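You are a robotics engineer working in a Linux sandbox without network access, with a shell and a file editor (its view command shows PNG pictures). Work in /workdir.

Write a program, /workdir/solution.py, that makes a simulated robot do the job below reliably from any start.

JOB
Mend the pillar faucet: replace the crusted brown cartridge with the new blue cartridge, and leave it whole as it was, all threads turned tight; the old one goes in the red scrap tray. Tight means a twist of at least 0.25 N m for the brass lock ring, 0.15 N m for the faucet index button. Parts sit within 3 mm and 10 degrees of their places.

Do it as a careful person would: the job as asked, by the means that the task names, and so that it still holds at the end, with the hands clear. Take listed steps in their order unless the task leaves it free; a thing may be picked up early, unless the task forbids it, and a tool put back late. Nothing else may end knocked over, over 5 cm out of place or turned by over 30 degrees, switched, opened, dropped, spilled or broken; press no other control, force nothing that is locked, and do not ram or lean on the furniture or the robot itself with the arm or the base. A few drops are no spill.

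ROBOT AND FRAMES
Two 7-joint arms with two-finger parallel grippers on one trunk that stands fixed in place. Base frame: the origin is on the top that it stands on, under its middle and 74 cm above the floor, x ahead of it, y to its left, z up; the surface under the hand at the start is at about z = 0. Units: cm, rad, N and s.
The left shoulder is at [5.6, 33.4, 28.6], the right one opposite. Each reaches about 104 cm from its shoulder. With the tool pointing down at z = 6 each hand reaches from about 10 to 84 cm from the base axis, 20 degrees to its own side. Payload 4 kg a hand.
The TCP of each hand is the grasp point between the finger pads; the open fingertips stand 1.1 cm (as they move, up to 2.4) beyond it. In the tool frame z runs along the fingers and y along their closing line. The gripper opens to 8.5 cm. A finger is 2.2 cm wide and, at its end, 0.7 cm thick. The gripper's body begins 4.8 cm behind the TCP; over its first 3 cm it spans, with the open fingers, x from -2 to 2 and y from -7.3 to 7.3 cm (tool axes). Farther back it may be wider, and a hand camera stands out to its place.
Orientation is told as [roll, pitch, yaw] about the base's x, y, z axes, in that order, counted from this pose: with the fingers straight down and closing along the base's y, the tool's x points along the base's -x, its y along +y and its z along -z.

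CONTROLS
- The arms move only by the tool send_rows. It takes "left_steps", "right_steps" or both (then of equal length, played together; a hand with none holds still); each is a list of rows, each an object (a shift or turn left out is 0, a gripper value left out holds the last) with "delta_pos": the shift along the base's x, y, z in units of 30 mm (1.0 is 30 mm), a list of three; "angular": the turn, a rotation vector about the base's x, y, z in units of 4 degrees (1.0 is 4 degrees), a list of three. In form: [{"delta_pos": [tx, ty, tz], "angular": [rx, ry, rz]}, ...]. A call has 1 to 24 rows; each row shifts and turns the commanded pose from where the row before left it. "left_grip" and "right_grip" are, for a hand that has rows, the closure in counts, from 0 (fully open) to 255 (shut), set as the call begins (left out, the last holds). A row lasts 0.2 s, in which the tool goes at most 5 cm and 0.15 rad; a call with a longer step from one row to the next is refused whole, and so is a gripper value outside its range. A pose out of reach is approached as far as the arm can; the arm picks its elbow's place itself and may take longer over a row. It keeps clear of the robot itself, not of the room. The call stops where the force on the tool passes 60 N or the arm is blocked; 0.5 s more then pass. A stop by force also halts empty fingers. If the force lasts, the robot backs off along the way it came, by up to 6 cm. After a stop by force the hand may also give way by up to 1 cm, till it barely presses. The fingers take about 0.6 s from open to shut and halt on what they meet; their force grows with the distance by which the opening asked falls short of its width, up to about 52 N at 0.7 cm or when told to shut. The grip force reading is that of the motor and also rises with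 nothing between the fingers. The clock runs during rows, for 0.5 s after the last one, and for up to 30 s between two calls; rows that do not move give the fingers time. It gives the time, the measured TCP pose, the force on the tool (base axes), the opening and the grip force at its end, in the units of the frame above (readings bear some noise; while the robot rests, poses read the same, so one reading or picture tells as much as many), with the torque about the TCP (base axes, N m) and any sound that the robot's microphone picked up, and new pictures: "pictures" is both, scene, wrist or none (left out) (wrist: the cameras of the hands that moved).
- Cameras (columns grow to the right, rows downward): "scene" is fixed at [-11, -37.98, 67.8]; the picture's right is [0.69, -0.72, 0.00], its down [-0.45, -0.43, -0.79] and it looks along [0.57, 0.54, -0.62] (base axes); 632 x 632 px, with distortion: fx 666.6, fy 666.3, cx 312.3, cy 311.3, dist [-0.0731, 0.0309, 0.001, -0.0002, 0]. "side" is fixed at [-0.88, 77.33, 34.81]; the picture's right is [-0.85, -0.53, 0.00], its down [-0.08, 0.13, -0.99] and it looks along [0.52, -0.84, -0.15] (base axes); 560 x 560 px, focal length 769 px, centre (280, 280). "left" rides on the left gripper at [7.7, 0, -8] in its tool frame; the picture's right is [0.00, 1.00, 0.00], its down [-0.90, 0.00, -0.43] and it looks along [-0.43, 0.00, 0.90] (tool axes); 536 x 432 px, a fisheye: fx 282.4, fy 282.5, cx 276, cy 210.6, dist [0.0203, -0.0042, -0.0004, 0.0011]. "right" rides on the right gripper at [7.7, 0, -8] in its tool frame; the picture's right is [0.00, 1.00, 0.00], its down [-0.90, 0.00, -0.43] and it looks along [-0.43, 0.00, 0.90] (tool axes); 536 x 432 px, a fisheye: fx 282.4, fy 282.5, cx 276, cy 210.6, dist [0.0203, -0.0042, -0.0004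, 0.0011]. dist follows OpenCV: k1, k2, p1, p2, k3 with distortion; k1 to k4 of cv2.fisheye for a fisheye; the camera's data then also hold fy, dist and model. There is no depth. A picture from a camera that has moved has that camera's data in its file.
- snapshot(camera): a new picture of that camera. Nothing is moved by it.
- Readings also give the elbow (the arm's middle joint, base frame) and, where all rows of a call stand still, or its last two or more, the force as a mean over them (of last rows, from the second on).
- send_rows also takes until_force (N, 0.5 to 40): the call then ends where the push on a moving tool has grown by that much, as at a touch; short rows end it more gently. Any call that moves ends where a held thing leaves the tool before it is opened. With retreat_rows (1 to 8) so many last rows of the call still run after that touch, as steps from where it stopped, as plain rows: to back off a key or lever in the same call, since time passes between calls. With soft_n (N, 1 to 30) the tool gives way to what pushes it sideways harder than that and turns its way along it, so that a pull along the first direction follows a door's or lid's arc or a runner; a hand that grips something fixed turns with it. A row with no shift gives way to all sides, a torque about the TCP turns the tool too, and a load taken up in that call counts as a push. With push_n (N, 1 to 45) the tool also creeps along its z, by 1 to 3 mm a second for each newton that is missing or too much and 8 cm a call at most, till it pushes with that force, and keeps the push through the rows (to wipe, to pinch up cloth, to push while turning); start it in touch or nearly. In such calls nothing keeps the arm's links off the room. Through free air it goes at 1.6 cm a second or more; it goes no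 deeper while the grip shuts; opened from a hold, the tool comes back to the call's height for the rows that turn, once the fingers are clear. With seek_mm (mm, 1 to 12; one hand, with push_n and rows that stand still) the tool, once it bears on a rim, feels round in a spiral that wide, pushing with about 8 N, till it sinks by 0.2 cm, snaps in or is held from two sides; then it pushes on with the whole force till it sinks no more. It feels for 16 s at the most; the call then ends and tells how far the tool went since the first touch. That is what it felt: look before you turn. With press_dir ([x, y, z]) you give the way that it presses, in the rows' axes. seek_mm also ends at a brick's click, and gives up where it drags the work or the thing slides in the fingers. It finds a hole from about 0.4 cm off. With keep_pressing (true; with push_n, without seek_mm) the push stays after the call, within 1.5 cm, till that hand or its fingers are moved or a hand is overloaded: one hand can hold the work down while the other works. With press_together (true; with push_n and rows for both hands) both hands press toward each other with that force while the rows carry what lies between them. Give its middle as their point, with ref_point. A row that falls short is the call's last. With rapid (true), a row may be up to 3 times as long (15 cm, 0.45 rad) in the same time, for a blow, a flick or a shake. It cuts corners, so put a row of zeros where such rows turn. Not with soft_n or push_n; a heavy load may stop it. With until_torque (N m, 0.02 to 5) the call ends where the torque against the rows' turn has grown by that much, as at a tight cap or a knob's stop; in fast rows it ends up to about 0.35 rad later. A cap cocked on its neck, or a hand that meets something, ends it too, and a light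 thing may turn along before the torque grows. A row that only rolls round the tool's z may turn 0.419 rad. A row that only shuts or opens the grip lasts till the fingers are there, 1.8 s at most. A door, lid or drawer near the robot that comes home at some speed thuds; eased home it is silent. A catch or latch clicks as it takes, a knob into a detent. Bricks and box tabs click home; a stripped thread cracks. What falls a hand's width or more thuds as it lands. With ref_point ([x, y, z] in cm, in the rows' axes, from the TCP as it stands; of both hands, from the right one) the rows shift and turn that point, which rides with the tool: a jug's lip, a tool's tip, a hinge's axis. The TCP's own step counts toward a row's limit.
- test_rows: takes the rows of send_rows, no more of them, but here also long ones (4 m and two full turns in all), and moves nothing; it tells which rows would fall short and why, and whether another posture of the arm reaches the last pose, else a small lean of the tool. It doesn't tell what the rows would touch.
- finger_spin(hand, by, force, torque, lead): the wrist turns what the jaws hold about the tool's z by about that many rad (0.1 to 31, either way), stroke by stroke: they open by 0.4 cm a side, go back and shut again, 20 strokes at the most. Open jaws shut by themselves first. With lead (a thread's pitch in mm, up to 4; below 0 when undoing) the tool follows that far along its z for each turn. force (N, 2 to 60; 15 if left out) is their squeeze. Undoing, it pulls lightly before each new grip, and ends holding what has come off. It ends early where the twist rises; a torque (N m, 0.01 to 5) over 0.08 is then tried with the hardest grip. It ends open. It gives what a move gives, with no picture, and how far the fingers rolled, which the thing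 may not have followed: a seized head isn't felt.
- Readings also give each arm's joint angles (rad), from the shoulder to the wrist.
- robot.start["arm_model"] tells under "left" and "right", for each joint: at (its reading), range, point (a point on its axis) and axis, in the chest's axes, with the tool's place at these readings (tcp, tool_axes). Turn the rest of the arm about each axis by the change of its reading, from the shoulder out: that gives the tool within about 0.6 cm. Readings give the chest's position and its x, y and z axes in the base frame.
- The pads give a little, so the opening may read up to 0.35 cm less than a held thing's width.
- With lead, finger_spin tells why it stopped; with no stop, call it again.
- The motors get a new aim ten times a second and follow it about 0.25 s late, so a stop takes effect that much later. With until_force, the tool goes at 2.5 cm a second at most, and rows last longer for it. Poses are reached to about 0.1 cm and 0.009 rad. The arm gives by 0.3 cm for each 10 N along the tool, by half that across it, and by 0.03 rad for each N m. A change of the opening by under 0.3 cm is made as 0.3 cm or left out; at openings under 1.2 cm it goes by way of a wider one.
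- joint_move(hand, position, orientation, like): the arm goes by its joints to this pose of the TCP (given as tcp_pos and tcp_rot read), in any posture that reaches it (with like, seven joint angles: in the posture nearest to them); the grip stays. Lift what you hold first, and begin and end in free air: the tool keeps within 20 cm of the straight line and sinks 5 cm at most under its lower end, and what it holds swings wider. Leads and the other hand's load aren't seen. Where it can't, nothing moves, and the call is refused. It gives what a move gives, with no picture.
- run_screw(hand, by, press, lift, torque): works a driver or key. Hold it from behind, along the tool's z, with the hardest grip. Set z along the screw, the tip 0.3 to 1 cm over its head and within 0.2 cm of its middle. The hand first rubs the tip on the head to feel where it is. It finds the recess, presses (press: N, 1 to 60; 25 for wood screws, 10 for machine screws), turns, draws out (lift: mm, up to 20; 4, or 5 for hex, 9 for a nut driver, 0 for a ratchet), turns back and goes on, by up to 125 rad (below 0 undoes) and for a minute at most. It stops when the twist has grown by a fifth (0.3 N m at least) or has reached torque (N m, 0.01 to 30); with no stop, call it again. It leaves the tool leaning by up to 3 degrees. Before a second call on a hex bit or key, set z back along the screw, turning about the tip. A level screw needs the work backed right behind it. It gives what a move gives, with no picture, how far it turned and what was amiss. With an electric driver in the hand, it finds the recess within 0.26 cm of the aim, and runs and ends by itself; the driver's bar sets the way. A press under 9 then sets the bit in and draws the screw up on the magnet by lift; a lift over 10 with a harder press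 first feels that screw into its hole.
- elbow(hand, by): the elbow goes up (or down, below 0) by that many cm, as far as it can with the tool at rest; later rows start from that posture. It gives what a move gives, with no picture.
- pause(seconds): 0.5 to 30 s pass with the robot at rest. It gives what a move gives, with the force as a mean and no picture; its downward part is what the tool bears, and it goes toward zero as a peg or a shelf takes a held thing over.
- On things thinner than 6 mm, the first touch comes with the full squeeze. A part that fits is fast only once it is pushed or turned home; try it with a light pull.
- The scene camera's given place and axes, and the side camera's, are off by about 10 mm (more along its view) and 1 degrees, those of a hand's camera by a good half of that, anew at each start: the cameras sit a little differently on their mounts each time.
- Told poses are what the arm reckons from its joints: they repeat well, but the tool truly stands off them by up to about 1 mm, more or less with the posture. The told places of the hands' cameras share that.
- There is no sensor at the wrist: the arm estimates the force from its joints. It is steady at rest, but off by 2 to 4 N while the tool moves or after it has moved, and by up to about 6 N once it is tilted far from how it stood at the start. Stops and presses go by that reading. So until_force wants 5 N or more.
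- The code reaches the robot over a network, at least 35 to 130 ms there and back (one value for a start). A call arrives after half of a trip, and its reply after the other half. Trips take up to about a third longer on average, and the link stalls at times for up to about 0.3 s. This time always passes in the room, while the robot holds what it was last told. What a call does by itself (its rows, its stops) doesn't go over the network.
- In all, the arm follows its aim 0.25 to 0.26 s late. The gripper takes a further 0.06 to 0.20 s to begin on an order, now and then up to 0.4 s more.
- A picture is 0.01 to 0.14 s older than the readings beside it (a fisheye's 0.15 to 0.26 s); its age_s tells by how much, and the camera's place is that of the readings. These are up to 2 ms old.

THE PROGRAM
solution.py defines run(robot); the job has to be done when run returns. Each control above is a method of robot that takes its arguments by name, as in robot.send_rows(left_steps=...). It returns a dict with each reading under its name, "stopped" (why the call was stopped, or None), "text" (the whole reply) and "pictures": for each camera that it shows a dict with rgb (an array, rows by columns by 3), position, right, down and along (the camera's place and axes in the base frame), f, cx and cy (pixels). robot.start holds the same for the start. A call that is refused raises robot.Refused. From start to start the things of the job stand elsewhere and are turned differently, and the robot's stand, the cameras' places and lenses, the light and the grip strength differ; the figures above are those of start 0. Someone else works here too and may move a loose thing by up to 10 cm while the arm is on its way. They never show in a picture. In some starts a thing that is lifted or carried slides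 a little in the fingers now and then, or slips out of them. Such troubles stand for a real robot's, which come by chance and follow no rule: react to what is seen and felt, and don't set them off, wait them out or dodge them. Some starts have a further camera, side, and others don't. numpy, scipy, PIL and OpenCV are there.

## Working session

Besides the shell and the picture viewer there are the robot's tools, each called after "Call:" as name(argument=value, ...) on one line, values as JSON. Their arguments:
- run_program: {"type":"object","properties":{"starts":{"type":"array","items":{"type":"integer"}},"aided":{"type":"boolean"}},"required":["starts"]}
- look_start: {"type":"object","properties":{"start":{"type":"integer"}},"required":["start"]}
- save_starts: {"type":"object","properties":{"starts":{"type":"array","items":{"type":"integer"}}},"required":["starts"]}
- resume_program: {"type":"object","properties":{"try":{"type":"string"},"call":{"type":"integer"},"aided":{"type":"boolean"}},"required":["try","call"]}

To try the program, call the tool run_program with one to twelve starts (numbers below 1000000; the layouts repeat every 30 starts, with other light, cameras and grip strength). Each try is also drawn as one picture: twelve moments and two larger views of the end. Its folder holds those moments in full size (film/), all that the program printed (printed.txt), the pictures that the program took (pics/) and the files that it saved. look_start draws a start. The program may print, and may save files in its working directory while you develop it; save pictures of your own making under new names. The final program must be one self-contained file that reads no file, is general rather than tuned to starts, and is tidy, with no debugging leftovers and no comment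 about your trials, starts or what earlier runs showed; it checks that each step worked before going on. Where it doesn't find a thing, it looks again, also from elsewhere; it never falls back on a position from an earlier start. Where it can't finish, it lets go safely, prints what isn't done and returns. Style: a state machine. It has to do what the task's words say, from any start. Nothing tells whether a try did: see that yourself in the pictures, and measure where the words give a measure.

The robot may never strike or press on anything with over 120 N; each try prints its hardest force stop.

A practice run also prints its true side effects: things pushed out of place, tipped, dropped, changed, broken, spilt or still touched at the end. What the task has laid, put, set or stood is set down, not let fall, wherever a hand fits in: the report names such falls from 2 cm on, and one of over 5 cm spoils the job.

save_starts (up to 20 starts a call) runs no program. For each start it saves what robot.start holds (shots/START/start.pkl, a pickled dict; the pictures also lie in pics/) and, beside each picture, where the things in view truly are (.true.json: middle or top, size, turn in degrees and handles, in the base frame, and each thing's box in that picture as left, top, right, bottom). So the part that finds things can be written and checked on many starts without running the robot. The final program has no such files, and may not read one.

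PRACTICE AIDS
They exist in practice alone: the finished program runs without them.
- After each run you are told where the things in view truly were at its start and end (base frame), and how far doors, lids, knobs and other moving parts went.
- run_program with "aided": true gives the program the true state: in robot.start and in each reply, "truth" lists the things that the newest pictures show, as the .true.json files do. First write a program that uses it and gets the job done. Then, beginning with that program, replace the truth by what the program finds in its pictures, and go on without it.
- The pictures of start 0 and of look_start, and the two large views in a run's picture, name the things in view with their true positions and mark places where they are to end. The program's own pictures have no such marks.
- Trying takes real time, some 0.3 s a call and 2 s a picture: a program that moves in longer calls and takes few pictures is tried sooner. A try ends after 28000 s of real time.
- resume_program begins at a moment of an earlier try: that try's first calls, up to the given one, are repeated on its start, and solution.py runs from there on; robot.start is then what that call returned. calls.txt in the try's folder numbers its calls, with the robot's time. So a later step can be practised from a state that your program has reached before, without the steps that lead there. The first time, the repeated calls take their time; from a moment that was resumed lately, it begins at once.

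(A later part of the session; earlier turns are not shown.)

```bash
cd /workdir; mkdir -p dev; cat > dev/lib.py <<'E'
import math, pickle
import numpy as np, cv2
from scipy.spatial.transform import Rotation as Rot
R0 = np.diag([-1.0, 1.0, -1.0])
def rotm(rpy): return Rot.from_euler('xyz', rpy).as_matrix() @ R0
def RZ(a): return Rot.from_euler('z', a).as_matrix()
def RY(a): return Rot.from_euler('y', a).as_matrix()
def RX(a): return Rot.from_euler('x', a).as_matrix()
class Arm:
    def __init__(s, robot, hand):
        s.robot, s.hand = robot, hand
        s.r = robot.start
        s.n = 0
    def g(s, k): return np.array(s.r[s.hand + '_' + k], float)
    @property
    def p(s): return s.g('tcp_pos')
    @property
    def R(s): return rotm(s.g('tcp_rot'))
    def log(s, tag):
        r = s.r; h = s.hand
        print(f"[{r['time']:.1f}] {tag}: p={r[h+'_tcp_pos']} rot={r[h+'_tcp_rot']} F={r[h+'_contact_force']} T={r[h+'_ft_torque']} w={r[h+'_gripper_width']} gf={r[h+'_grip_force']} j7={r[h+'_joint angles'][6]} stop={r['stopped']}")
    def extra(s):
        for l in s.r['text'].split('\n'):
            if not l.startswith(('left_', 'right_', 'time', 'chest')): print('     |', l)
    def rows(s, rows, grip=None, tag='rows', **kw):
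        a = {s.hand + '_steps': [{'delta_pos': [float(x) / 3 for x in d], 'angular': [float(x) / math.radians(4) for x in w]} for d, w in rows]}
        if grip is not None: a[s.hand + '_grip'] = int(grip)
        s.r = s.robot.send_rows(**a, **kw)
        s.log(tag); s.extra()
        return s.r
    def move(s, p=None, R=None, step=3.0, turn=0.14, grip=None, tag='move', **kw):
        d = np.zeros(3) if p is None else np.array(p, float) - s.p
        w = np.zeros(3) if R is None else Rot.from_matrix(R @ s.R.T).as_rotvec()
        n = max(1, math.ceil(np.linalg.norm(d) / step), math.ceil(np.linalg.norm(w) / turn))
        left = n
        while left:
            k = min(left, 24); left -= k
            s.rows([(d / n, w / n)] * k, grip, tag, **kw)
            if s.r['stopped']: break
        return s.r
    def grip(s, c, n=4): return s.rows([(np.zeros(3), np.zeros(3))] * n, c, 'grip %d' % c)
    def snap(s, name, cam=None):
        r = s.robot.snapshot(camera=cam or s.hand)
        pic = r['pictures'][cam or s.hand]
        d = dict(pic); d['tcp'] = s.p; d['R'] = s.R; d['truth'] = r.get('truth')
        pickle.dump(d, open(f'my_{name}.pkl', 'wb'))
        cv2.imwrite(f'my_{name}.png', pic['rgb'][:, :, ::-1])
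        return pic
    def call(s, name, **kw):
        s.r = getattr(s.robot, name)(**kw)
        s.log(name + str(kw)); s.extra()
        return s.r
def cnt(w): return int(round(np.clip((8.5 - w) / 8.5 * 255, 0, 255)))
def truth(robot, name):
    for t in robot.start['truth']:
        if t['name'] == name and 'centre' in t: return t
E
cat > dev/e1.py <<'E'
def run(robot):
    print(robot.start.get('truth'))
    a = Arm(robot, 'right')
    F = np.array([37.9, 6.5, 0]); N = np.array([26.8, 4.0, 0])
    for i, y in enumerate((-8, 4, 16)):
        a.move([47, y, 24], RY(-0.6) @ R0); a.snap(f'leaf{i}')
    a.move([F[0], F[1], 26], R0); a.snap('f26')
    a.move([F[0], F[1], 18], R0); a.snap('f18')
    a.move([F[0], F[1], 18], RZ(1.57) @ R0); a.snap('f18b')
    a.move([N[0], N[1], 18], RZ(1.57) @ R0); 
    a.move([N[0], N[1], 12], RZ(1.57) @ R0); a.snap('n12')
    a.move([N[0], N[1], 18], RZ(1.57) @ R0); 
    a.move([N[0], N[1], 18], R0); 
    a.move([N[0], N[1], 12], R0); a.snap('n12b')
    a.move([N[0], N[1], 24], R0); 
    for c in (50, 100, 150, 200, 255, 0): a.grip(c)
E
cat dev/lib.py dev/e1.py > solution.py
```

```text
(no output)
```

Call:
run_program(starts=[0], aided=true)

```text
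start 0: the program ran to its end; ended at 31 s after 26 calls; force stops 0; side effects: none; picture: runs/003_start0/film.png
truly, at the start (base frame, cm): pillar faucet on its stone block middle [38.1, 8.5, 5.4], turned -96.0 degrees; new blue cartridge middle [26.8, 4.0, 4.8], turned -163.0 degrees; cross handle middle [37.9, 6.5, 12.8], turned -96.0 degrees; faucet bell shroud middle [37.9, 6.5, 10.3], turned -96.0 degrees; faucet index button middle [37.9, 6.5, 14.4], turned -96.0 degrees; red scrap tray top [30.7, -9.4, 1.2], turned -90.0 degrees; faucet leaflet middle [61.1, 4.5, 13.3], turned -92.0 degrees; red scrap tray middle [30.7, -9.4, 2.0], turned -90.0 degrees; grey work board middle [34.2, 7.6, 0.4], turned -90.0 degrees; left sliding door middle [80.0, 7.0, 29.5], slid to 51.9 (shut 0.0, open 51.9)
truly, at the end (base frame, cm): pillar faucet on its stone block middle [38.1, 8.5, 5.4], turned -96.0 degrees; new blue cartridge middle [26.8, 4.0, 4.8], turned -163.0 degrees; cross handle middle [37.9, 6.5, 12.8], turned -96.0 degrees; faucet bell shroud middle [37.9, 6.5, 10.3], turned -96.0 degrees; faucet index button middle [37.9, 6.5, 14.4], turned -96.0 degrees; red scrap tray top [30.7, -9.4, 1.2], turned -90.0 degrees; grey work board middle [34.2, 7.6, 0.4], turned -90.0 degrees; red scrap tray middle [30.7, -9.4, 2.0], turned -90.0 degrees; faucet leaflet middle [61.1, 4.5, 13.3], turned -92.0 degrees; left sliding door middle [80.0, 7.0, 29.5], slid to 51.9 (shut 0.0, open 51.9)
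truly, parts that move: left sliding door slides from 0 (shut) to 519 (open) mm: 519 at the start, 519 to 519 on the way, 519 at the end
[26.69, 4.03, 17.93] rot=[-0.009, 0.007, 1.567] F=[0.1, 0.6, 2.2] T=[-0.02, -0.03, 0.15] w=8.5 gf=0.0 j7=2.773 stop=None
     | right joints allow a turn about the tool's z of: [6.283, -0.524]
[14.1] move: p=[26.8, 4.0, 11.93] rot=[0.007, -0.002, 1.565] F=[0.5, -0.7, 2.6] T=[0.09, 0.12, 0.03] w=8.5 gf=0.0 j7=2.717 stop=None
     | right joints allow a turn about the tool's z of: [6.283, -0.524]
[15.4] move: p=[26.86, 3.99, 18.15] rot=[-0.002, 0.002, 1.576] F=[-0.2, 1.7, 2.3] T=[-0.17, -0.09, 0.05] w=8.5 gf=0.1 j7=2.789 stop=None
     | right joints allow a turn about the tool's z of: [6.283, -0.524]
[18.3] move: p=[26.85, 4.05, 17.97] rot=[0.005, 0.0, -0.002] F=[0.0, 1.1, 1.8] T=[-0.11, 0.04, 0.1] w=8.5 gf=0.0 j7=1.466 stop=None
     | right joints allow a turn about the tool's z of: [5.934, -2.094]
[19.4] move: p=[26.77, 3.98, 11.97] rot=[0.002, 0.002, 0.0] F=[0.6, 0.6, 0.9] T=[-0.14, 0.07, 0.3] w=8.5 gf=0.1 j7=1.388 stop=None
     | right joints allow a turn about the tool's z of: [5.934, -2.094]
[21.1] move: p=[26.86, 3.93, 24.13] rot=[-0.002, -0.003, -0.002] F=[0.7, -1.5, 1.9] T=[0.1, 0.18, 0.08] w=8.5 gf=0.0 j7=1.536 stop=None
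     | right joints allow a turn about the tool's z of: [5.236, -2.094]
[22.7] grip 50: p=[26.87, 3.91, 24.02] rot=[-0.002, -0.003, -0.002] F=[0.8, -1.2, 2.4] T=[0.08, 0.19, 0.02] w=6.83 gf=0.0 j7=1.536 stop=None
     | right joints allow a turn about the tool's z of: [5.236, -2.094]
[24.3] grip 100: p=[26.87, 3.91, 24.01] rot=[-0.002, -0.003, -0.002] F=[0.8, -1.2, 2.4] T=[0.08, 0.16, 0.01] w=5.25 gf=0.1 j7=1.536 stop=None
     | right joints allow a turn about the tool's z of: [5.236, -2.094]
[25.9] grip 150: p=[26.87, 3.91, 24.01] rot=[-0.002, -0.003, -0.002] F=[0.8, -1.2, 2.4] T=[0.08, 0.17, 0.03] w=3.53 gf=0.0 j7=1.536 stop=None
     | right joints allow a turn about the tool's z of: [5.236, -2.094]
[27.4] grip 200: p=[26.87, 3.91, 24.01] rot=[-0.002, -0.003, -0.002] F=[0.9, -1.2, 2.5] T=[0.08, 0.19, 0.01] w=1.85 gf=0.1 j7=1.536 stop=None
     | right joints allow a turn about the tool's z of: [5.236, -2.094]
[29.0] grip 255: p=[26.87, 3.91, 24.0] rot=[-0.002, -0.003, -0.002] F=[0.9, -1.2, 2.4] T=[0.07, 0.19, 0.01] w=0.0 gf=37.9 j7=1.536 stop=None
     | right joints allow a turn about the tool's z of: [5.236, -2.094]
[31.0] grip 0: p=[26.87, 3.91, 24.0] rot=[-0.002, -0.003, -0.002] F=[0.8, -1.2, 2.4] T=[0.08, 0.19, 0.02] w=8.5 gf=0.1 j7=1.534 stop=None
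     | right joints allow a turn about the tool's z of: [5.236, -2.094]
```

```bash
cd /workdir; ls runs/003_start0 runs/003_start0/*/; head -30 runs/003_start0/printed.txt
```

```text
runs/003_start0:
calls.txt
film
film.png
my_f18.pkl
my_f18.png
my_f18b.pkl
my_f18b.png
my_f26.pkl
my_f26.png
my_leaf0.pkl
my_leaf0.png
my_leaf1.pkl
my_leaf1.png
my_leaf2.pkl
my_leaf2.png
my_n12.pkl
my_n12.png
my_n12b.pkl
my_n12b.png
pics
printed.txt
solution.py

runs/003_start0/film/:
00_0s.png
01_5s.png
02_5s.png
03_12s.png
04_12s.png
05_18s.png
06_18s.png
07_24s.png
08_24s.png
09_31s.png
10_31s.png
11_31s.png

runs/003_start0/pics/:
000_left.json
000_left.png
000_right.json
000_right.png
000_scene.json
000_scene.png
000_side.json
000_side.png
002_right.json
002_right.png
004_right.json
004_right.png
007_right.json
007_right.png
009_right.json
009_right.png
011_right.json
011_right.png
014_right.json
014_right.png
017_right.json
017_right.png
022_right.json
022_right.png
[{'name': 'pillar faucet on its stone block', 'centre': [38.1, 8.5, 5.4], 'size': [17.0, 12.4, 9.2], 'yaw': -96.0, 'tilt': 0, 'foot_top_z': [0.8, 10.0]}, {'name': 'new blue cartridge', 'centre': [26.8, 4.0, 4.8], 'size': [3.3, 3.0, 7.9], 'yaw': -163.0, 'tilt': 0, 'foot_top_z': [0.8, 8.7]}, {'name': 'cross handle', 'centre': [37.9, 6.5, 12.8], 'size': [5.8, 5.8, 1.8], 'yaw': -96.0, 'tilt': 0, 'foot_top_z': [11.9, 13.7]}, {'name': 'faucet bell shroud', 'centre': [37.9, 6.5, 10.3], 'size': [5.1, 5.1, 3.0], 'yaw': -96.0, 'tilt': 0, 'foot_top_z': [8.8, 11.8]}, {'name': 'faucet index button', 'centre': [37.9, 6.5, 14.4], 'size': [2.6, 2.6, 1.4], 'yaw': -96.0, 'tilt': 0, 'foot_top_z': [13.7, 15.1]}, {'name': 'red scrap tray', 'top': [30.7, -9.4, 1.2], 'size': [9.0, 12.0], 'yaw': -90.0}, {'name': 'faucet leaflet', 'centre': [61.1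, 4.5, 13.3], 'size': [42.0, 19.3, 26.5], 'yaw': -92.0, 'tilt': 0, 'foot_top_z': [0.0, 26.5]}, {'name': 'red scrap tray', 'centre': [30.7, -9.4, 2.0], 'size': [10.0, 13.0, 2.4], 'yaw': -90.0, 'tilt': 0, 'foot_top_z': [0.8, 3.2]}, {'name': 'grey work board', 'centre': [34.2, 7.6, 0.4], 'size': [53.0, 27.0, 0.8], 'yaw': -90.0, 'tilt': 0, 'foot_top_z': [0.0, 0.8]}, {'name': 'left sliding door', 'centre': [80.0, 7.0, 29.5], 'handles': [[83.5, -21.2, 24.0], [76.5, -21.2, 24.0]], 'moves': 'slides', 'axis': [0.0, 1.0, 0.0], 'now': 51.9, 'shut_open': [0.0, 51.9]}]
[1.7] move: p=[46.95, -8.06, 24.05] rot=[-0.002, -0.594, -0.002] F=[0.5, 2.6, 0.7] T=[-0.4, 0.06, -0.14] w=8.5 gf=0.0 j7=1.628 stop=None
     | right joints allow a turn about the tool's z of: [6.283, -1.571]
[3.6] move: p=[46.98, 4.0, 23.93] rot=[-0.002, -0.604, 0.0] F=[-1.3, -0.6, 2.5] T=[0.04, 0.02, 0.09] w=8.5 gf=0.0 j7=1.506 stop=None
     | right joints allow a turn about the tool's z of: [6.283, -1.571]
[5.4] move: p=[47.03, 16.05, 23.97] rot=[-0.002, -0.604, 0.002] F=[-0.1, 0.8, 0.5] T=[-0.21, 0.04, 0.08] w=8.5 gf=0.0 j7=1.548 stop=None
     | right joints allow a turn about the tool's z of: [5.934, -1.571]
[7.3] move: p=[37.89, 6.49, 26.11] rot=[0.009, 0.004, 0.002] F=[-0.5, 0.5, 1.4] T=[0.14, -0.14, 0.23] w=8.5 gf=0.0 j7=1.977 stop=None
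     | right joints allow a turn about the tool's z of: [6.109, -1.571]
[8.6] move: p=[37.9, 6.44, 17.91] rot=[-0.002, -0.002, 0.002] F=[-0.8, -0.7, 2.4] T=[0.11, 0.03, 0.2] w=8.5 gf=0.0 j7=1.916 stop=None
     | right joints allow a turn about the tool's z of: [6.109, -1.571]
[11.7] move: p=[37.91, 6.45, 18.14] rot=[0.002, -0.006, 1.571] F=[-0.1, -0.7, 0.6] T=[0.07, 0.04, 0.09] w=8.5 gf=0.1 j7=3.067 stop=None
     | right joints allow a turn about the tool's z of: [6.283, 0.0]
[13.1] move: p=[26.69, 4.03, 17.93] rot=[-0.009, 0.007, 1.567] F=[0.1, 0.6, 2.2] T=[-0.02, -0.03, 0.15] w=8.5 gf=0.0 j7=2.773 stop=None
     | right joints allow a turn about the tool's z of: [6.283, -0.524]
[14.1] move: p=[26.8, 4.0, 11.93] rot=[0.007, -0.002, 1.565] F=[0.5, -0.7, 2.6] T=[0.09, 0.12, 0.03] w=8.5 gf=0.0 j7=2.717 stop=None
     | right joints allow a turn about the tool's z of: [6.283, -0.524]
[15.4] move: p=[26.86, 3.99, 18.15] rot=[-0.002, 0.002, 1.576] F=[-0.2, 1.7, 2.3] T=[-0.17, -0.09, 0.05] w=8.5 gf=0.1 j7=2.789 stop=None
     | right joints allow a turn about the tool's z of: [6.283, -0.524]
[18.3] move: p=[26.85, 4.05, 17.97] rot=[0.005, 0.0, -0.002] F=[0.0, 1.1, 1.8] T=[-0.11, 0.04, 0.1] w=8.5 gf=0.0 j7=1.466 stop=None
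     | right joints allow a turn about the tool's z of: [5.934, -2.094]
[19.4] move: p=[26.77, 3.98, 11.97] rot=[0.002, 0.002, 0.0] F=[0.6, 0.6, 0.9] T=[-0.14, 0.07, 0.3] w=8.5 gf=0.1 j7=1.388 stop=None
     | right joints allow a turn about the tool's z of: [5.934, -2.094]
[21.1] move: p=[26.86, 3.93, 24.13] rot=[-0.002, -0.003, -0.002] F=[0.7, -1.5, 1.9] T=[0.1, 0.18, 0.08] w=8.5 gf=0.0 j7=1.536 stop=None
     | right joints allow a turn about the tool's z of: [5.236, -2.094]
[22.7] grip 50: p=[26.87, 3.91, 24.02] rot=[-0.002, -0.003, -0.002] F=[0.8, -1.2, 2.4] T=[0.08, 0.19, 0.02] w=6.83 gf=0.0 j7=1.536 stop=None
     | right joints allow a turn about the tool's z of: [5.236, -2.094]
[24.3] grip 100: p=[26.87, 3.91, 24.01] rot=[-0.002, -0.003, -0.002] F=[0.8, -1.2, 2.4] T=[0.08, 0.16, 0.01] w=5.25 gf=0.1 j7=1.536 stop=None
     | right joints allow a turn about the tool's z of: [5.236, -2.094]
[25.9] grip 150: p=[26.87, 3.91, 24.01] rot=[-0.002, -0.003, -0.002] F=[0.8, -1.2, 2.4] T=[0.08, 0.17, 0.03] w=3.53 gf=0.0 j7=1.536 stop=None
```

```bash
cd /workdir; cat > dev/mont.py <<'E'
import sys,cv2,numpy as np
# usage: mont.py out cols scale [crop=x0,y0,x1,y1] [rot] files...
out,cols,sc=sys.argv[1],int(sys.argv[2]),float(sys.argv[3]); fs=sys.argv[4:]
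crop=None;rot=False
while fs[0].startswith('crop=') or fs[0]=='rot':
    if fs[0]=='rot': rot=True
    else: crop=list(map(int,fs[0][5:].split(',')))
    fs=fs[1:]
ims=[]
for f in fs:
    im=cv2.imread(f)
    if crop: im=im[crop[1]:crop[3],crop[0]:crop[2]]
    if rot: im=im[::-1,::-1]
    im=cv2.resize(im,None,fx=sc,fy=sc,interpolation=cv2.INTER_CUBIC if sc>1 else cv2.INTER_AREA)
    cv2.putText(im,'/'.join(f.split('/')[-2:])[-30:-4],(3,14),0,0.45,(0,255,255),1)
    ims.append(im)
h=max(i.shape[0] for i in ims);w=max(i.shape[1] for i in ims)
W=np.zeros((h*((len(ims)+cols-1)//cols),w*cols,3),np.uint8)
for k,i in enumerate(ims): W[h*(k//cols):h*(k//cols)+i.shape[0],w*(k%cols):w*(k%cols)+i.shape[1]]=i
cv2.imwrite(out,W)
E
r=runs/003_start0; python3 dev/mont.py v/a.png 2 2 rot crop=40,60,500,432 $r/my_leaf0.png $r/my_leaf2.png; python3 dev/mont.py v/b.png 3 1.1 $r/my_f26.png $r/my_f18.png $r/my_f18b.png $r/my_n12.png $r/my_n12b.png
```

```text
(no output)
```

View /workdir/v/a.png

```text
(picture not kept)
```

View /workdir/v/b.png

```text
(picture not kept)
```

```bash
cd /workdir; r=runs/003_start0; python3 dev/mont.py v/a.png 2 6 crop=220,150,345,270 $r/my_n12.png $r/my_n12b.png; python3 dev/mont.py v/b.png 2 5 crop=290,325,460,500 shots/0/pics/000_side.png;
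```

```text
(no output)
```

View /workdir/v/a.png

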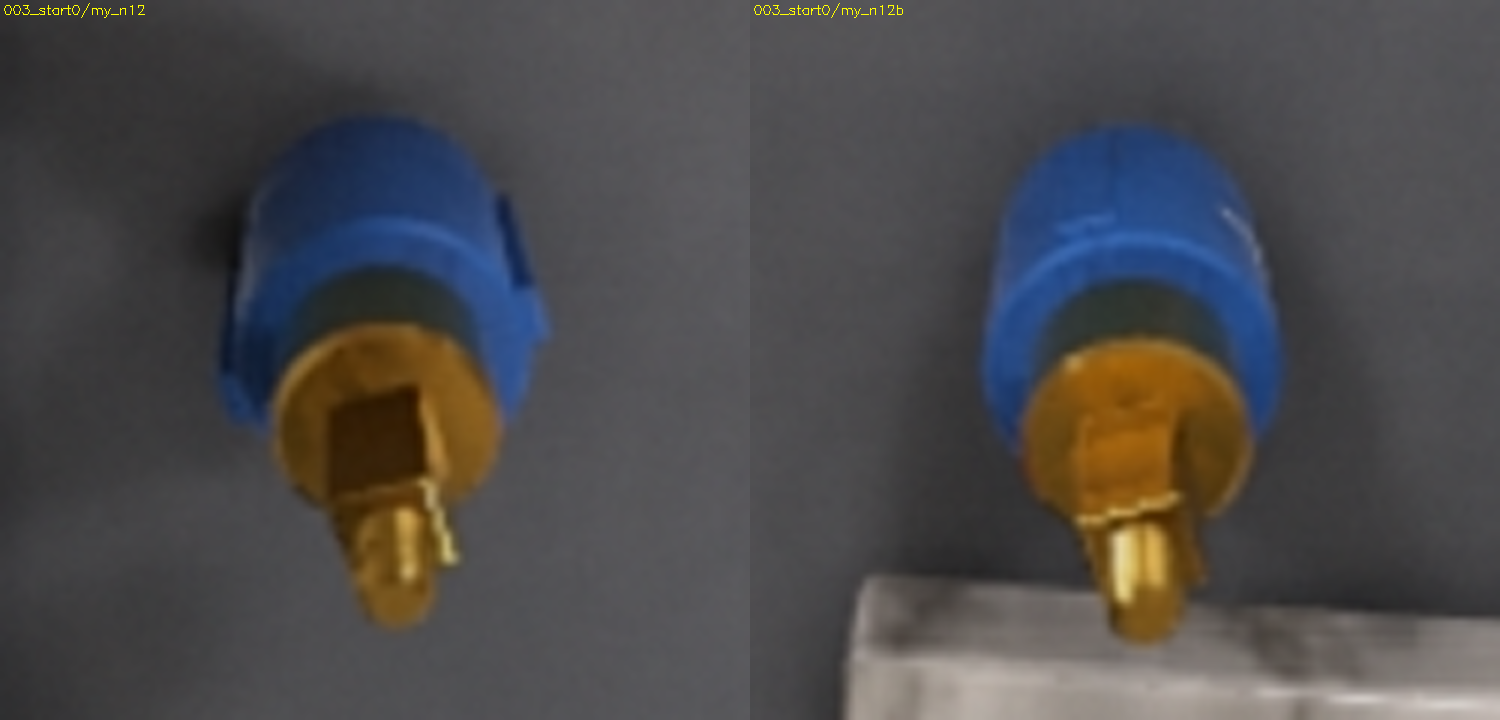

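View /workdir/v/b.png

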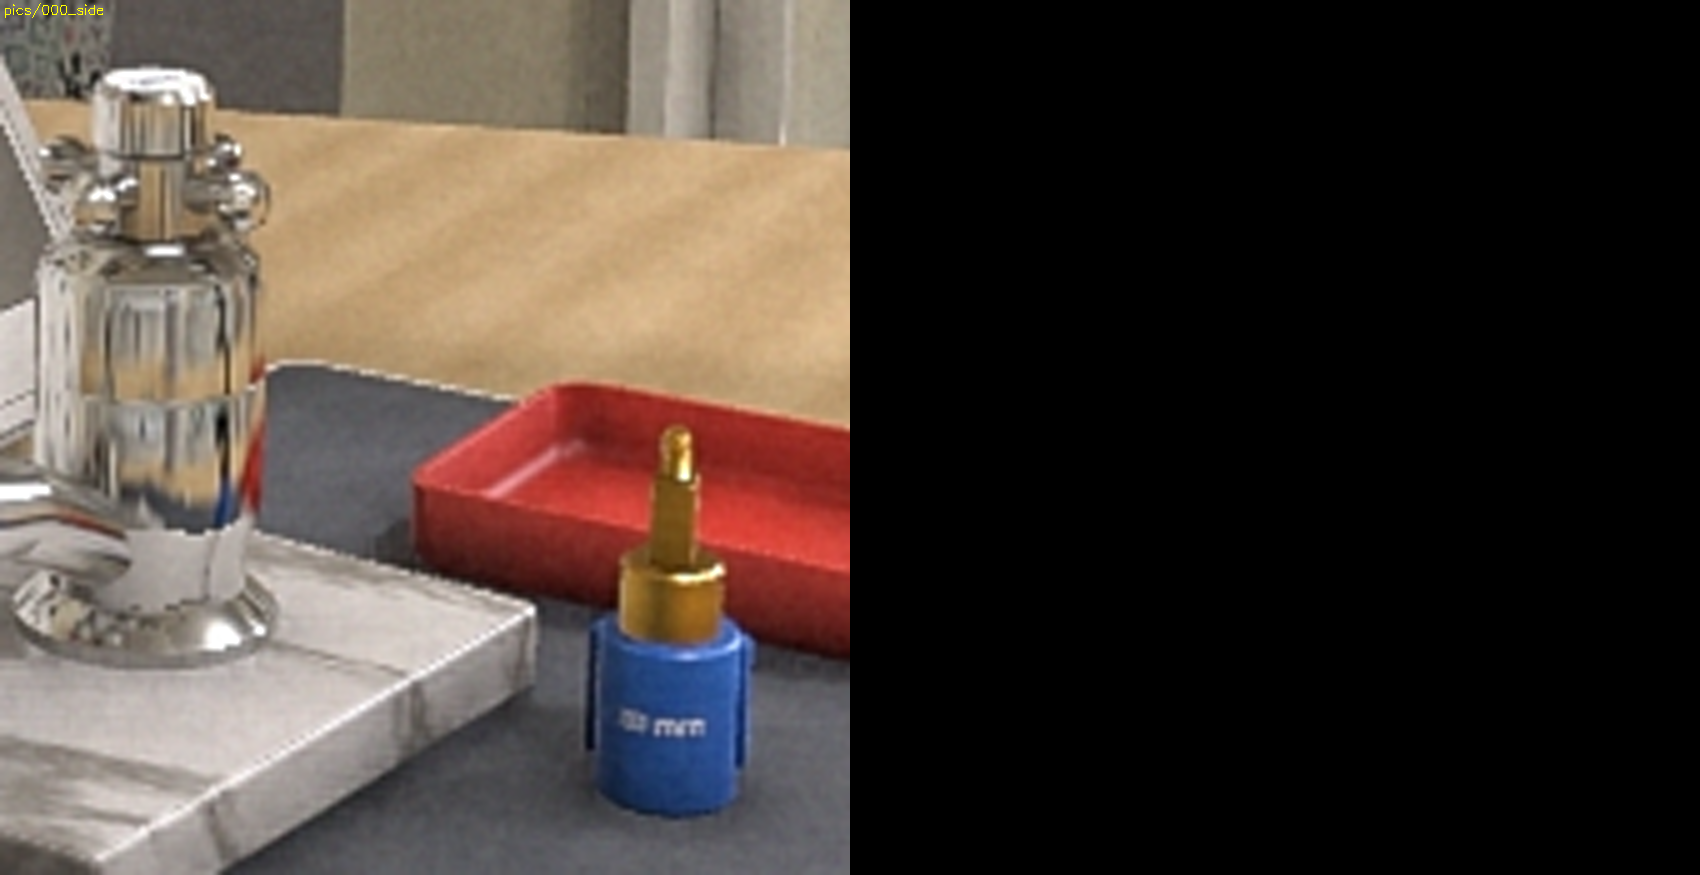

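```bash
cd /workdir; cat > dev/lib.py <<'E'
import math, pickle
import numpy as np, cv2
from scipy.spatial.transform import Rotation as Rot
R0 = np.diag([-1.0, 1.0, -1.0])
Z3 = np.zeros(3)
def rotm(rpy): return Rot.from_euler('xyz', rpy).as_matrix() @ R0
def RZ(a): return Rot.from_euler('z', a).as_matrix()
def RY(a): return Rot.from_euler('y', a).as_matrix()
def RX(a): return Rot.from_euler('x', a).as_matrix()
def YAW(d): return RZ(math.radians(d)) @ R0
class Arm:
    def __init__(s, robot, hand):
        s.robot, s.hand = robot, hand
        s.r = robot.start
    def g(s, k): return np.array(s.r[s.hand + '_' + k], float)
    @property
    def p(s): return s.g('tcp_pos')
    @property
    def R(s): return rotm(s.g('tcp_rot'))
    def log(s, tag):
        r = s.r; h = s.hand
        print(f"[{r['time']:.1f}] {tag}: p={r[h+'_tcp_pos']} rot={r[h+'_tcp_rot']} F={r[h+'_contact_force']} T={r[h+'_ft_torque']} w={r[h+'_gripper_width']} gf={r[h+'_grip_force']} j7={r[h+'_joint angles'][6]} stop={r['stopped']}".replace(', ',' '))
    def extra(s):
        for l in s.r['text'].split('\n'):
            if not l.startswith(('left_', 'right_', 'time', 'chest')) and 'joints allow' not in l: print('     |', l)
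    def rows(s, rows, grip=None, tag='rows', quiet=False, **kw):
        a = {s.hand + '_steps': [{'delta_pos': [float(x) / 3 for x in d], 'angular': [float(x) / math.radians(4) for x in w]} for d, w in rows]}
        if grip is not None: a[s.hand + '_grip'] = int(grip)
        s.r = s.robot.send_rows(**a, **kw)
        if not quiet: s.log(tag)
        s.extra()
        return s.r
    def move(s, p=None, R=None, step=3.0, turn=0.14, grip=None, tag='move', rest=3, **kw):
        d = np.zeros(3) if p is None else np.array(p, float) - s.p
        w = np.zeros(3) if R is None else Rot.from_matrix(R @ s.R.T).as_rotvec()
        n = max(1, math.ceil(np.linalg.norm(d) / step), math.ceil(np.linalg.norm(w) / turn))
        rows = [(d / n, w / n)] * n + [(Z3, Z3)] * rest
        while rows:
            s.rows(rows[:24], grip, tag, **kw); rows = rows[24:]
            if s.r['stopped']: break
        return s.r
    def fine(s, p, R, **kw):
        s.move(p, R, quiet=True, **kw); s.move(p, R, tag='fine')
    def by(s, d, **kw): return s.move(s.p + np.array(d, float), **kw)
    def grip(s, c, n=5): return s.rows([(np.zeros(3), np.zeros(3))] * n, c, 'grip %d' % c)
    def snap(s, name, cam=None):
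        r = s.robot.snapshot(camera=cam or s.hand)
        pic = r['pictures'][cam or s.hand]
        d = dict(pic); d['tcp'] = s.p; d['R'] = s.R; d['truth'] = r.get('truth')
        pickle.dump(d, open(f'my_{name}.pkl', 'wb'))
        cv2.imwrite(f'my_{name}.png', pic['rgb'][:, :, ::-1])
        s.truth = r.get('truth')
        return pic
    def tr(s, *keys):
        for t in s.truth or []:
            if any(k in t['name'] for k in keys) and 'centre' in t: print('     T', t['name'], t['centre'], t['size'], t['yaw'], t['tilt'], t['foot_top_z'], {k:v for k,v in t.items() if k not in ('name','centre','size','yaw','tilt','foot_top_z')} or '')
    def call(s, name, **kw):
        s.r = getattr(s.robot, name)(**kw)
        s.log(name + str(list(kw.values()))); s.extra()
        return s.r
def cnt(w): return int(round(np.clip(255 - w / 8.5 * 252, 0, 255)))
def truth(robot, name):
    for t in robot.start['truth']:
        if name in t['name'] and 'centre' in t: return t
E
cat > dev/e1.py <<'E'
def run(robot):
    a = Arm(robot, 'right')
    F = np.array([37.9, 6.5, 0])
    # fingertip heights
    a.move([26, 24, 22], R0)
    a.move([26, 24, 4.5], R0)
    for c in (255, cnt(2.6), cnt(5.1)):
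        a.grip(c)
        a.by([0,0,-2.5], step=0.12, until_force=5, rest=0); a.call('pause', seconds=1)
        a.by([0,0,-0.2]); 
        a.move([26, 24, 4.5], R0)
    a.move([26, 24, 22], R0, grip=cnt(4.2))
    a.move([F[0], F[1], 22], R0)
    a.fine([F[0], F[1], 16.3], R0)
    a.snap('b0'); a.snap('b0s', 'side')
    a.grip(cnt(2.2))
    a.snap('b1'); a.snap('b1s', 'side'); a.tr('button', 'handle', 'pillar')
    for i in range(3):
        a.call('finger_spin', hand='right', by=-6.28, force=30, lead=-1.5)
        a.snap(f'b2{i}s', 'side'); a.tr('button', 'handle', 'pillar')
        if a.g('grip_force') > 5: break
E
cat dev/lib.py dev/e1.py > solution.py
```

```text
(no output)
```

Call:
run_program(starts=[0], aided=true)

```text
start 0: the program ran to its end; ended at 167 s after 32 calls; force stops 0; side effects: none; picture: runs/004_start0/film.png
truly, at the start (base frame, cm): pillar faucet on its stone block middle [38.1, 8.5, 5.4], turned -96.0 degrees; new blue cartridge middle [26.8, 4.0, 4.8], turned -163.0 degrees; cross handle middle [37.9, 6.5, 12.8], turned -96.0 degrees; faucet bell shroud middle [37.9, 6.5, 10.3], turned -96.0 degrees; faucet index button middle [37.9, 6.5, 14.4], turned -96.0 degrees; red scrap tray top [30.7, -9.4, 1.2], turned -90.0 degrees; faucet leaflet middle [61.1, 4.5, 13.3], turned -92.0 degrees; red scrap tray middle [30.7, -9.4, 2.0], turned -90.0 degrees; grey work board middle [34.2, 7.6, 0.4], turned -90.0 degrees; left sliding door middle [80.0, 7.0, 29.5], slid to 51.9 (shut 0.0, open 51.9)
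truly, at the end (base frame, cm): pillar faucet on its stone block middle [38.1, 8.5, 5.4], turned -96.0 degrees; new blue cartridge middle [26.8, 4.0, 4.8], turned -163.0 degrees; cross handle middle [37.9, 6.5, 12.8], turned -96.0 degrees; faucet bell shroud middle [37.9, 6.5, 10.3], turned -96.0 degrees; faucet index button middle [37.9, 6.5, 14.9], turned -112.0 degrees; red scrap tray top [30.7, -9.4, 1.2], turned -90.0 degrees; grey work board middle [34.2, 7.6, 0.4], turned -90.0 degrees; red scrap tray middle [30.7, -9.4, 2.0], turned -90.0 degrees; faucet leaflet middle [61.1, 4.5, 13.3], turned -92.0 degrees; left sliding door middle [80.0, 7.0, 29.5], slid to 51.9 (shut 0.0, open 51.9)
truly, parts that move: left sliding door slides from 0 (shut) to 519 (open) mm: 519 at the start, 519 to 519 on the way, 519 at the end
e tool got
[33.4] pause[1]: p=[26.03 24.0 2.86] rot=[0.0 0.0 0.0] F=[1.9 -0.2 2.8] T=[0.19 0.42 0.32] w=5.08 gf=0.0 j7=1.576 stop=None
[34.8] move: p=[26.03 24.02 2.85] rot=[0.0 0.0 0.0] F=[1.6 -1.3 5.7] T=[0.15 0.44 0.33] w=5.11 gf=1.1 j7=1.576 stop=None
[36.2] move: p=[26.04 23.93 4.34] rot=[0.0 0.0 0.0] F=[1.1 0.6 1.2] T=[-0.07 0.39 0.36] w=5.08 gf=0.2 j7=1.581 stop=None
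[38.5] move: p=[25.96 24.01 21.96] rot=[0.0 0.0 0.0] F=[-0.6 0.4 1.7] T=[-0.04 -0.18 0.03] w=4.2 gf=0.0 j7=1.665 stop=None
[41.3] move: p=[37.81 6.48 21.95] rot=[0.0 0.0 0.0] F=[0.9 1.0 1.5] T=[-0.07 0.19 -0.03] w=4.2 gf=0.1 j7=1.939 stop=None
[44.3] fine: p=[37.92 6.52 16.29] rot=[0.0 0.0 0.0] F=[0.9 0.6 0.6] T=[-0.17 0.12 0.19] w=4.2 gf=0.2 j7=1.901 stop=None
[46.2] grip 190: p=[37.93 6.5 16.3] rot=[0.0 0.0 0.0] F=[0.7 0.1 1.7] T=[-0.27 0.16 0.2] w=2.55 gf=25.2 j7=1.902 stop=None
     T pillar faucet on its stone block [38.1, 8.5, 5.4] [17.0, 12.4, 9.2] -96.0 0 [0.8, 10.0] 
     T cross handle [37.9, 6.5, 12.8] [5.8, 5.8, 1.8] -96.0 0 [11.9, 13.7] 
     T faucet index button [37.9, 6.5, 14.4] [2.6, 2.6, 1.4] -96.0 0 [13.7, 15.1] 
[92.0] finger_spin['right' -6.28 30 -1.5]: p=[37.86 6.49 16.48] rot=[0.0 0.0 -0.009] F=[1.1 0.6 0.1] T=[-0.01 0.18 0.14] w=3.85 gf=0.1 j7=1.857 stop=None
     | fingers rolled: -6.283
     | strokes: 4
     T pillar faucet on its stone block [38.1, 8.5, 5.4] [17.0, 12.4, 9.2] -96.0 0 [0.8, 10.0] 
     T cross handle [37.9, 6.5, 12.8] [5.8, 5.8, 1.8] -96.0 0 [11.9, 13.7] 
     T faucet index button [37.9, 6.5, 14.6] [2.6, 2.6, 1.4] -111.0 0 [13.9, 15.3] 
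[129.7] finger_spin['right' -6.28 30 -1.5]: p=[37.9 6.49 16.6] rot=[0.005 0.0 -0.021] F=[0.5 -0.4 1.6] T=[-0.13 0.11 0.27] w=3.81 gf=0.1 j7=1.831 stop=None
     | fingers rolled: -6.283
     | strokes: 3
     T pillar faucet on its stone block [38.1, 8.5, 5.4] [17.0, 12.4, 9.2] -96.0 0 [0.8, 10.0] 
     T cross handle [37.9, 6.5, 12.8] [5.8, 5.8, 1.8] -96.0 0 [11.9, 13.7] 
     T faucet index button [37.9, 6.5, 14.7] [2.6, 2.6, 1.4] -112.0 0 [14.0, 15.4] 
[166.5] finger_spin['right' -6.28 30 -1.5]: p=[37.95 6.5 16.78] rot=[0.003 0.007 -0.021] F=[0.1 0.0 1.5] T=[-0.01 0.12 -0.16] w=3.81 gf=0.1 j7=1.827 stop=None
     | fingers rolled: -6.283
     | strokes: 3
     T pillar faucet on its stone block [38.1, 8.5, 5.4] [17.0, 12.4, 9.2] -96.0 0 [0.8, 10.0] 
     T cross handle [37.9, 6.5, 12.8] [5.8, 5.8, 1.8] -96.0 0 [11.9, 13.7] 
     T faucet index button [37.9, 6.5, 14.9] [2.6, 2.6, 1.4] -112.0 0 [14.2, 15.6]
```

```bash
cd /workdir; r=$(ls -d runs/* | tail -1); echo $r; cat $r/printed.txt
```

```text
runs/004_start0
[4.0] move: p=[26.0 23.97 21.96] rot=[0.0 0.0 0.0] F=[-0.9 -0.9 2.6] T=[0.13 -0.08 0.05] w=8.5 gf=0.0 j7=1.667 stop=None
[6.4] move: p=[26.04 24.1 4.54] rot=[0.0 0.0 0.0] F=[0.5 1.7 1.6] T=[-0.37 -0.04 0.26] w=8.5 gf=0.0 j7=1.585 stop=None
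[8.8] grip 255: p=[26.04 24.11 4.55] rot=[0.0 0.0 0.0] F=[0.5 1.7 1.6] T=[-0.38 -0.05 0.26] w=0.0 gf=38.9 j7=1.585 stop=None
[12.4] move: p=[26.04 24.14 3.16] rot=[0.0 0.0 0.0] F=[0.0 -1.0 1.7] T=[-0.03 0.11 0.26] w=0.0 gf=41.5 j7=1.578 stop=stopped in row 16 (right hand): the force on the tool changed by as much as was asked; the commanded pose now lies on the row's line as far along as the tool got
     | stopped in row 16 (right hand): the force on the tool changed by as much as was asked; the commanded pose now lies on the row's line, as far along as the tool got
[14.0] pause[1]: p=[26.05 24.15 3.16] rot=[0.0 0.0 0.0] F=[0.1 -0.8 1.2] T=[-0.03 0.11 0.27] w=0.0 gf=41.7 j7=1.578 stop=None
[15.4] move: p=[26.05 24.15 3.15] rot=[0.0 0.0 0.0] F=[-0.3 -2.2 4.3] T=[-0.06 0.12 0.27] w=0.0 gf=41.5 j7=1.578 stop=None
[16.8] move: p=[25.99 23.94 4.28] rot=[0.0 0.0 0.0] F=[0.4 -0.9 1.4] T=[0.25 0.14 0.23] w=0.0 gf=39.3 j7=1.58 stop=None
[18.8] grip 178: p=[25.99 23.94 4.27] rot=[0.0 0.0 0.0] F=[0.5 -0.9 1.3] T=[0.25 0.13 0.22] w=2.59 gf=0.0 j7=1.58 stop=None
[22.1] move: p=[25.96 23.97 3.17] rot=[0.0 0.0 0.0] F=[1.0 -0.4 2.2] T=[-0.03 0.29 0.29] w=2.59 gf=0.1 j7=1.576 stop=stopped in row 14 (right hand): the force on the tool changed by as much as was asked; the commanded pose now lies on the row's line as far along as the tool got
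     | stopped in row 14 (right hand): the force on the tool changed by as much as was asked; the commanded pose now lies on the row's line, as far along as the tool got
[23.6] pause[1]: p=[25.96 23.98 3.17] rot=[0.0 0.0 0.0] F=[1.0 -0.3 1.8] T=[-0.05 0.29 0.29] w=2.59 gf=0.0 j7=1.576 stop=None
[25.0] move: p=[25.96 23.99 3.17] rot=[0.0 0.0 0.0] F=[0.7 -1.4 4.7] T=[-0.07 0.3 0.3] w=2.59 gf=0.0 j7=1.576 stop=None
[26.4] move: p=[26.02 23.97 4.27] rot=[0.0 0.0 0.0] F=[0.9 0.8 1.4] T=[-0.01 0.15 0.28] w=2.59 gf=0.1 j7=1.581 stop=None
[28.1] grip 104: p=[26.02 23.97 4.27] rot=[0.0 0.0 0.0] F=[0.8 0.7 1.4] T=[0.0 0.13 0.28] w=5.08 gf=0.1 j7=1.581 stop=None
[31.8] move: p=[26.04 23.99 2.86] rot=[0.0 0.0 0.0] F=[1.8 -0.6 3.2] T=[0.19 0.42 0.32] w=5.08 gf=0.2 j7=1.576 stop=stopped in row 16 (right hand): the force on the tool changed by as much as was asked; the commanded pose now lies on the row's line as far along as the tool got
     | stopped in row 16 (right hand): the force on the tool changed by as much as was asked; the commanded pose now lies on the row's line, as far along as the tool got
[33.4] pause[1]: p=[26.03 24.0 2.86] rot=[0.0 0.0 0.0] F=[1.9 -0.2 2.8] T=[0.19 0.42 0.32] w=5.08 gf=0.0 j7=1.576 stop=None
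[34.8] move: p=[26.03 24.02 2.85] rot=[0.0 0.0 0.0] F=[1.6 -1.3 5.7] T=[0.15 0.44 0.33] w=5.11 gf=1.1 j7=1.576 stop=None
[36.2] move: p=[26.04 23.93 4.34] rot=[0.0 0.0 0.0] F=[1.1 0.6 1.2] T=[-0.07 0.39 0.36] w=5.08 gf=0.2 j7=1.581 stop=None
[38.5] move: p=[25.96 24.01 21.96] rot=[0.0 0.0 0.0] F=[-0.6 0.4 1.7] T=[-0.04 -0.18 0.03] w=4.2 gf=0.0 j7=1.665 stop=None
[41.3] move: p=[37.81 6.48 21.95] rot=[0.0 0.0 0.0] F=[0.9 1.0 1.5] T=[-0.07 0.19 -0.03] w=4.2 gf=0.1 j7=1.939 stop=None
[44.3] fine: p=[37.92 6.52 16.29] rot=[0.0 0.0 0.0] F=[0.9 0.6 0.6] T=[-0.17 0.12 0.19] w=4.2 gf=0.2 j7=1.901 stop=None
[46.2] grip 190: p=[37.93 6.5 16.3] rot=[0.0 0.0 0.0] F=[0.7 0.1 1.7] T=[-0.27 0.16 0.2] w=2.55 gf=25.2 j7=1.902 stop=None
     T pillar faucet on its stone block [38.1, 8.5, 5.4] [17.0, 12.4, 9.2] -96.0 0 [0.8, 10.0] 
     T cross handle [37.9, 6.5, 12.8] [5.8, 5.8, 1.8] -96.0 0 [11.9, 13.7] 
     T faucet index button [37.9, 6.5, 14.4] [2.6, 2.6, 1.4] -96.0 0 [13.7, 15.1] 
[92.0] finger_spin['right' -6.28 30 -1.5]: p=[37.86 6.49 16.48] rot=[0.0 0.0 -0.009] F=[1.1 0.6 0.1] T=[-0.01 0.18 0.14] w=3.85 gf=0.1 j7=1.857 stop=None
     | fingers rolled: -6.283
     | strokes: 4
     T pillar faucet on its stone block [38.1, 8.5, 5.4] [17.0, 12.4, 9.2] -96.0 0 [0.8, 10.0] 
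     T cross handle [37.9, 6.5, 12.8] [5.8, 5.8, 1.8] -96.0 0 [11.9, 13.7] 
     T faucet index button [37.9, 6.5, 14.6] [2.6, 2.6, 1.4] -111.0 0 [13.9, 15.3] 
[129.7] finger_spin['right' -6.28 30 -1.5]: p=[37.9 6.49 16.6] rot=[0.005 0.0 -0.021] F=[0.5 -0.4 1.6] T=[-0.13 0.11 0.27] w=3.81 gf=0.1 j7=1.831 stop=None
     | fingers rolled: -6.283
     | strokes: 3
     T pillar faucet on its stone block [38.1, 8.5, 5.4] [17.0, 12.4, 9.2] -96.0 0 [0.8, 10.0] 
     T cross handle [37.9, 6.5, 12.8] [5.8, 5.8, 1.8] -96.0 0 [11.9, 13.7] 
     T faucet index button [37.9, 6.5, 14.7] [2.6, 2.6, 1.4] -112.0 0 [14.0, 15.4] 
[166.5] finger_spin['right' -6.28 30 -1.5]: p=[37.95 6.5 16.78] rot=[0.003 0.007 -0.021] F=[0.1 0.0 1.5] T=[-0.01 0.12 -0.16] w=3.81 gf=0.1 j7=1.827 stop=None
     | fingers rolled: -6.283
     | strokes: 3
     T pillar faucet on its stone block [38.1, 8.5, 5.4] [17.0, 12.4, 9.2] -96.0 0 [0.8, 10.0] 
     T cross handle [37.9, 6.5, 12.8] [5.8, 5.8, 1.8] -96.0 0 [11.9, 13.7] 
     T faucet index button [37.9, 6.5, 14.9] [2.6, 2.6, 1.4] -112.0 0 [14.2, 15.6] 
```

```bash
cd /workdir; tail -5 runs/004_start0/calls.txt; cat > dev/e1.py <<'E'
def run(robot):
    a = Arm(robot, 'right')
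    F = np.array([37.9, 6.5, 0])
    for i in range(6):
        a.call('finger_spin', hand='right', by=-3.14, force=30, lead=-1.5)
        a.snap(f'b2{i}s', 'side'); a.tr('button', 'handle', 'pillar')
        if a.g('grip_force') > 5: break
    a.snap('b3')
    a.by([0,0,3]); a.snap('b4'); a.snap('b4s', 'side'); a.tr('button', 'handle', 'pillar', 'crust')
E
cat dev/lib.py dev/e1.py > solution.py
```

```text
28 92.2 s snapshot
29 129.7 s finger_spin
30 129.8 s snapshot
31 166.5 s finger_spin
32 166.6 s snapshot
```

Call:
resume_program(try="runs/004_start0", call=32, aided=true)

```text
start 0: the program ran to its end; ended at 235 s after 10 calls; force stops 0; side effects: tp button is still touched; picture: runs/005_start0/film.png
truly, at the start (base frame, cm): pillar faucet on its stone block middle [38.1, 8.5, 5.4], turned -96.0 degrees; new blue cartridge middle [26.8, 4.0, 4.8], turned -163.0 degrees; cross handle middle [37.9, 6.5, 12.8], turned -96.0 degrees; faucet bell shroud middle [37.9, 6.5, 10.3], turned -96.0 degrees; faucet index button middle [37.9, 6.5, 14.4], turned -96.0 degrees; red scrap tray top [30.7, -9.4, 1.2], turned -90.0 degrees; faucet leaflet middle [61.1, 4.5, 13.3], turned -92.0 degrees; red scrap tray middle [30.7, -9.4, 2.0], turned -90.0 degrees; grey work board middle [34.2, 7.6, 0.4], turned -90.0 degrees; left sliding door middle [80.0, 7.0, 29.5], slid to 51.9 (shut 0.0, open 51.9)
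truly, at the end (base frame, cm): pillar faucet on its stone block middle [38.1, 8.5, 5.4], turned -96.0 degrees; new blue cartridge middle [26.8, 4.0, 4.8], turned -163.0 degrees; cross handle middle [37.9, 6.5, 12.8], turned -96.0 degrees; faucet bell shroud middle [37.9, 6.5, 10.3], turned -96.0 degrees; faucet index button middle [37.9, 6.5, 18.6], turned 18.0 degrees; crusted brown cartridge middle [37.9, 6.5, 10.7], turned -96.0 degrees; red scrap tray top [30.7, -9.4, 1.2], turned -90.0 degrees; grey work board middle [34.2, 7.6, 0.4], turned -90.0 degrees; faucet leaflet middle [61.1, 4.5, 13.3], turned -92.0 degrees; red scrap tray middle [30.7, -9.4, 2.0], turned -90.0 degrees; left sliding door middle [80.0, 7.0, 29.5], slid to 51.9 (shut 0.0, open 51.9)
truly, parts that move: left sliding door slides from 0 (shut) to 519 (open) mm: 519 at the start, 519 to 519 on the way, 519 at the end
[186.5] finger_spin['right' -3.14 30 -1.5]: p=[37.89 6.45 16.83] rot=[0.005 0.003 1.028] F=[-0.8 -0.6 2.5] T=[-0.01 -0.22 0.12] w=3.74 gf=0.0 j7=2.73 stop=None
     | fingers rolled: -3.142
     | strokes: 2
     T pillar faucet on its stone block [38.1, 8.5, 5.4] [17.0, 12.4, 9.2] -96.0 0 [0.8, 10.0] 
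     T cross handle [37.9, 6.5, 12.8] [5.8, 5.8, 1.8] -96.0 0 [11.9, 13.7] 
     T faucet index button [37.9, 6.5, 15.0] [2.6, 2.6, 1.4] 69.0 0 [14.3, 15.7] 
[216.5] finger_spin['right' -3.14 30 -1.5]: p=[37.96 6.56 17.01] rot=[0.002 0.01 1.026] F=[-0.5 0.3 1.3] T=[0.05 -0.14 0.1] w=3.85 gf=0.0 j7=2.731 stop=None
     | fingers rolled: -3.142
     | strokes: 3
     T pillar faucet on its stone block [38.1, 8.5, 5.4] [17.0, 12.4, 9.2] -96.0 0 [0.8, 10.0] 
     T cross handle [37.9, 6.5, 12.8] [5.8, 5.8, 1.8] -96.0 0 [11.9, 13.7] 
     T faucet index button [37.9, 6.5, 15.0] [2.6, 2.6, 1.4] -112.0 0 [14.3, 15.7] 
[233.4] finger_spin['right' -3.14 30 -1.5]: p=[37.93 6.61 17.58] rot=[0.005 0.009 1.201] F=[0.4 0.8 2.9] T=[-0.04 0.05 0.02] w=2.55 gf=51.9 j7=2.89 stop=it has come off its thread and is still held
     | fingers rolled: -2.269
     | strokes: 2
     | stopped: it has come off its thread and is still held
     T pillar faucet on its stone block [38.1, 8.5, 5.4] [17.0, 12.4, 9.2] -96.0 0 [0.8, 10.0] 
     T cross handle [37.9, 6.5, 12.8] [5.8, 5.8, 1.8] -96.0 0 [11.9, 13.7] 
     T faucet index button [37.9, 6.5, 15.6] [2.6, 2.6, 1.4] 18.0 1 [14.8, 16.3] 
[234.9] move: p=[37.93 6.61 20.59] rot=[0.005 0.009 1.201] F=[-0.2 0.3 0.1] T=[-0.06 -0.02 0.01] w=2.55 gf=51.7 j7=2.916 stop=None
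     T pillar faucet on its stone block [38.1, 8.5, 5.4] [17.0, 12.4, 9.2] -96.0 0 [0.8, 10.0] 
     T cross handle [37.9, 6.5, 12.8] [5.8, 5.8, 1.8] -96.0 0 [11.9, 13.7] 
     T faucet index button [37.9, 6.5, 18.6] [2.6, 2.6, 1.4] 18.0 1 [17.8, 19.3] 
     T crusted brown cartridge [37.9, 6.5, 10.7] [3.3, 3.0, 7.9] -96.0 0 [6.8, 14.7]
```

```bash
cd /workdir; r=runs/005_start0; tail -3 $r/calls.txt; python3 dev/mont.py v/a.png 3 2.6 crop=170,180,390,400 runs/004_start0/my_b1.png $r/my_b3.png $r/my_b4.png; python3 dev/mont.py v/b.png 3 3.5 crop=250,260,400,420 runs/004_start0/my_b1s.png $r/my_b22s.png $r/my_b4s.png; python3 -c "
import cv2,numpy as np
a=cv2.imread('v/a.png');b=cv2.imread('v/b.png');w=max(a.shape[1],b.shape[1])
cv2.imwrite('v/c.png',np.vstack([np.pad(x,((0,0),(0,w-x.shape[1]),(0,0))) for x in (a,b)]))"
```

```text
40 234.9 s send_rows
41 235.0 s snapshot
42 235.1 s snapshot
```

View /workdir/v/c.png

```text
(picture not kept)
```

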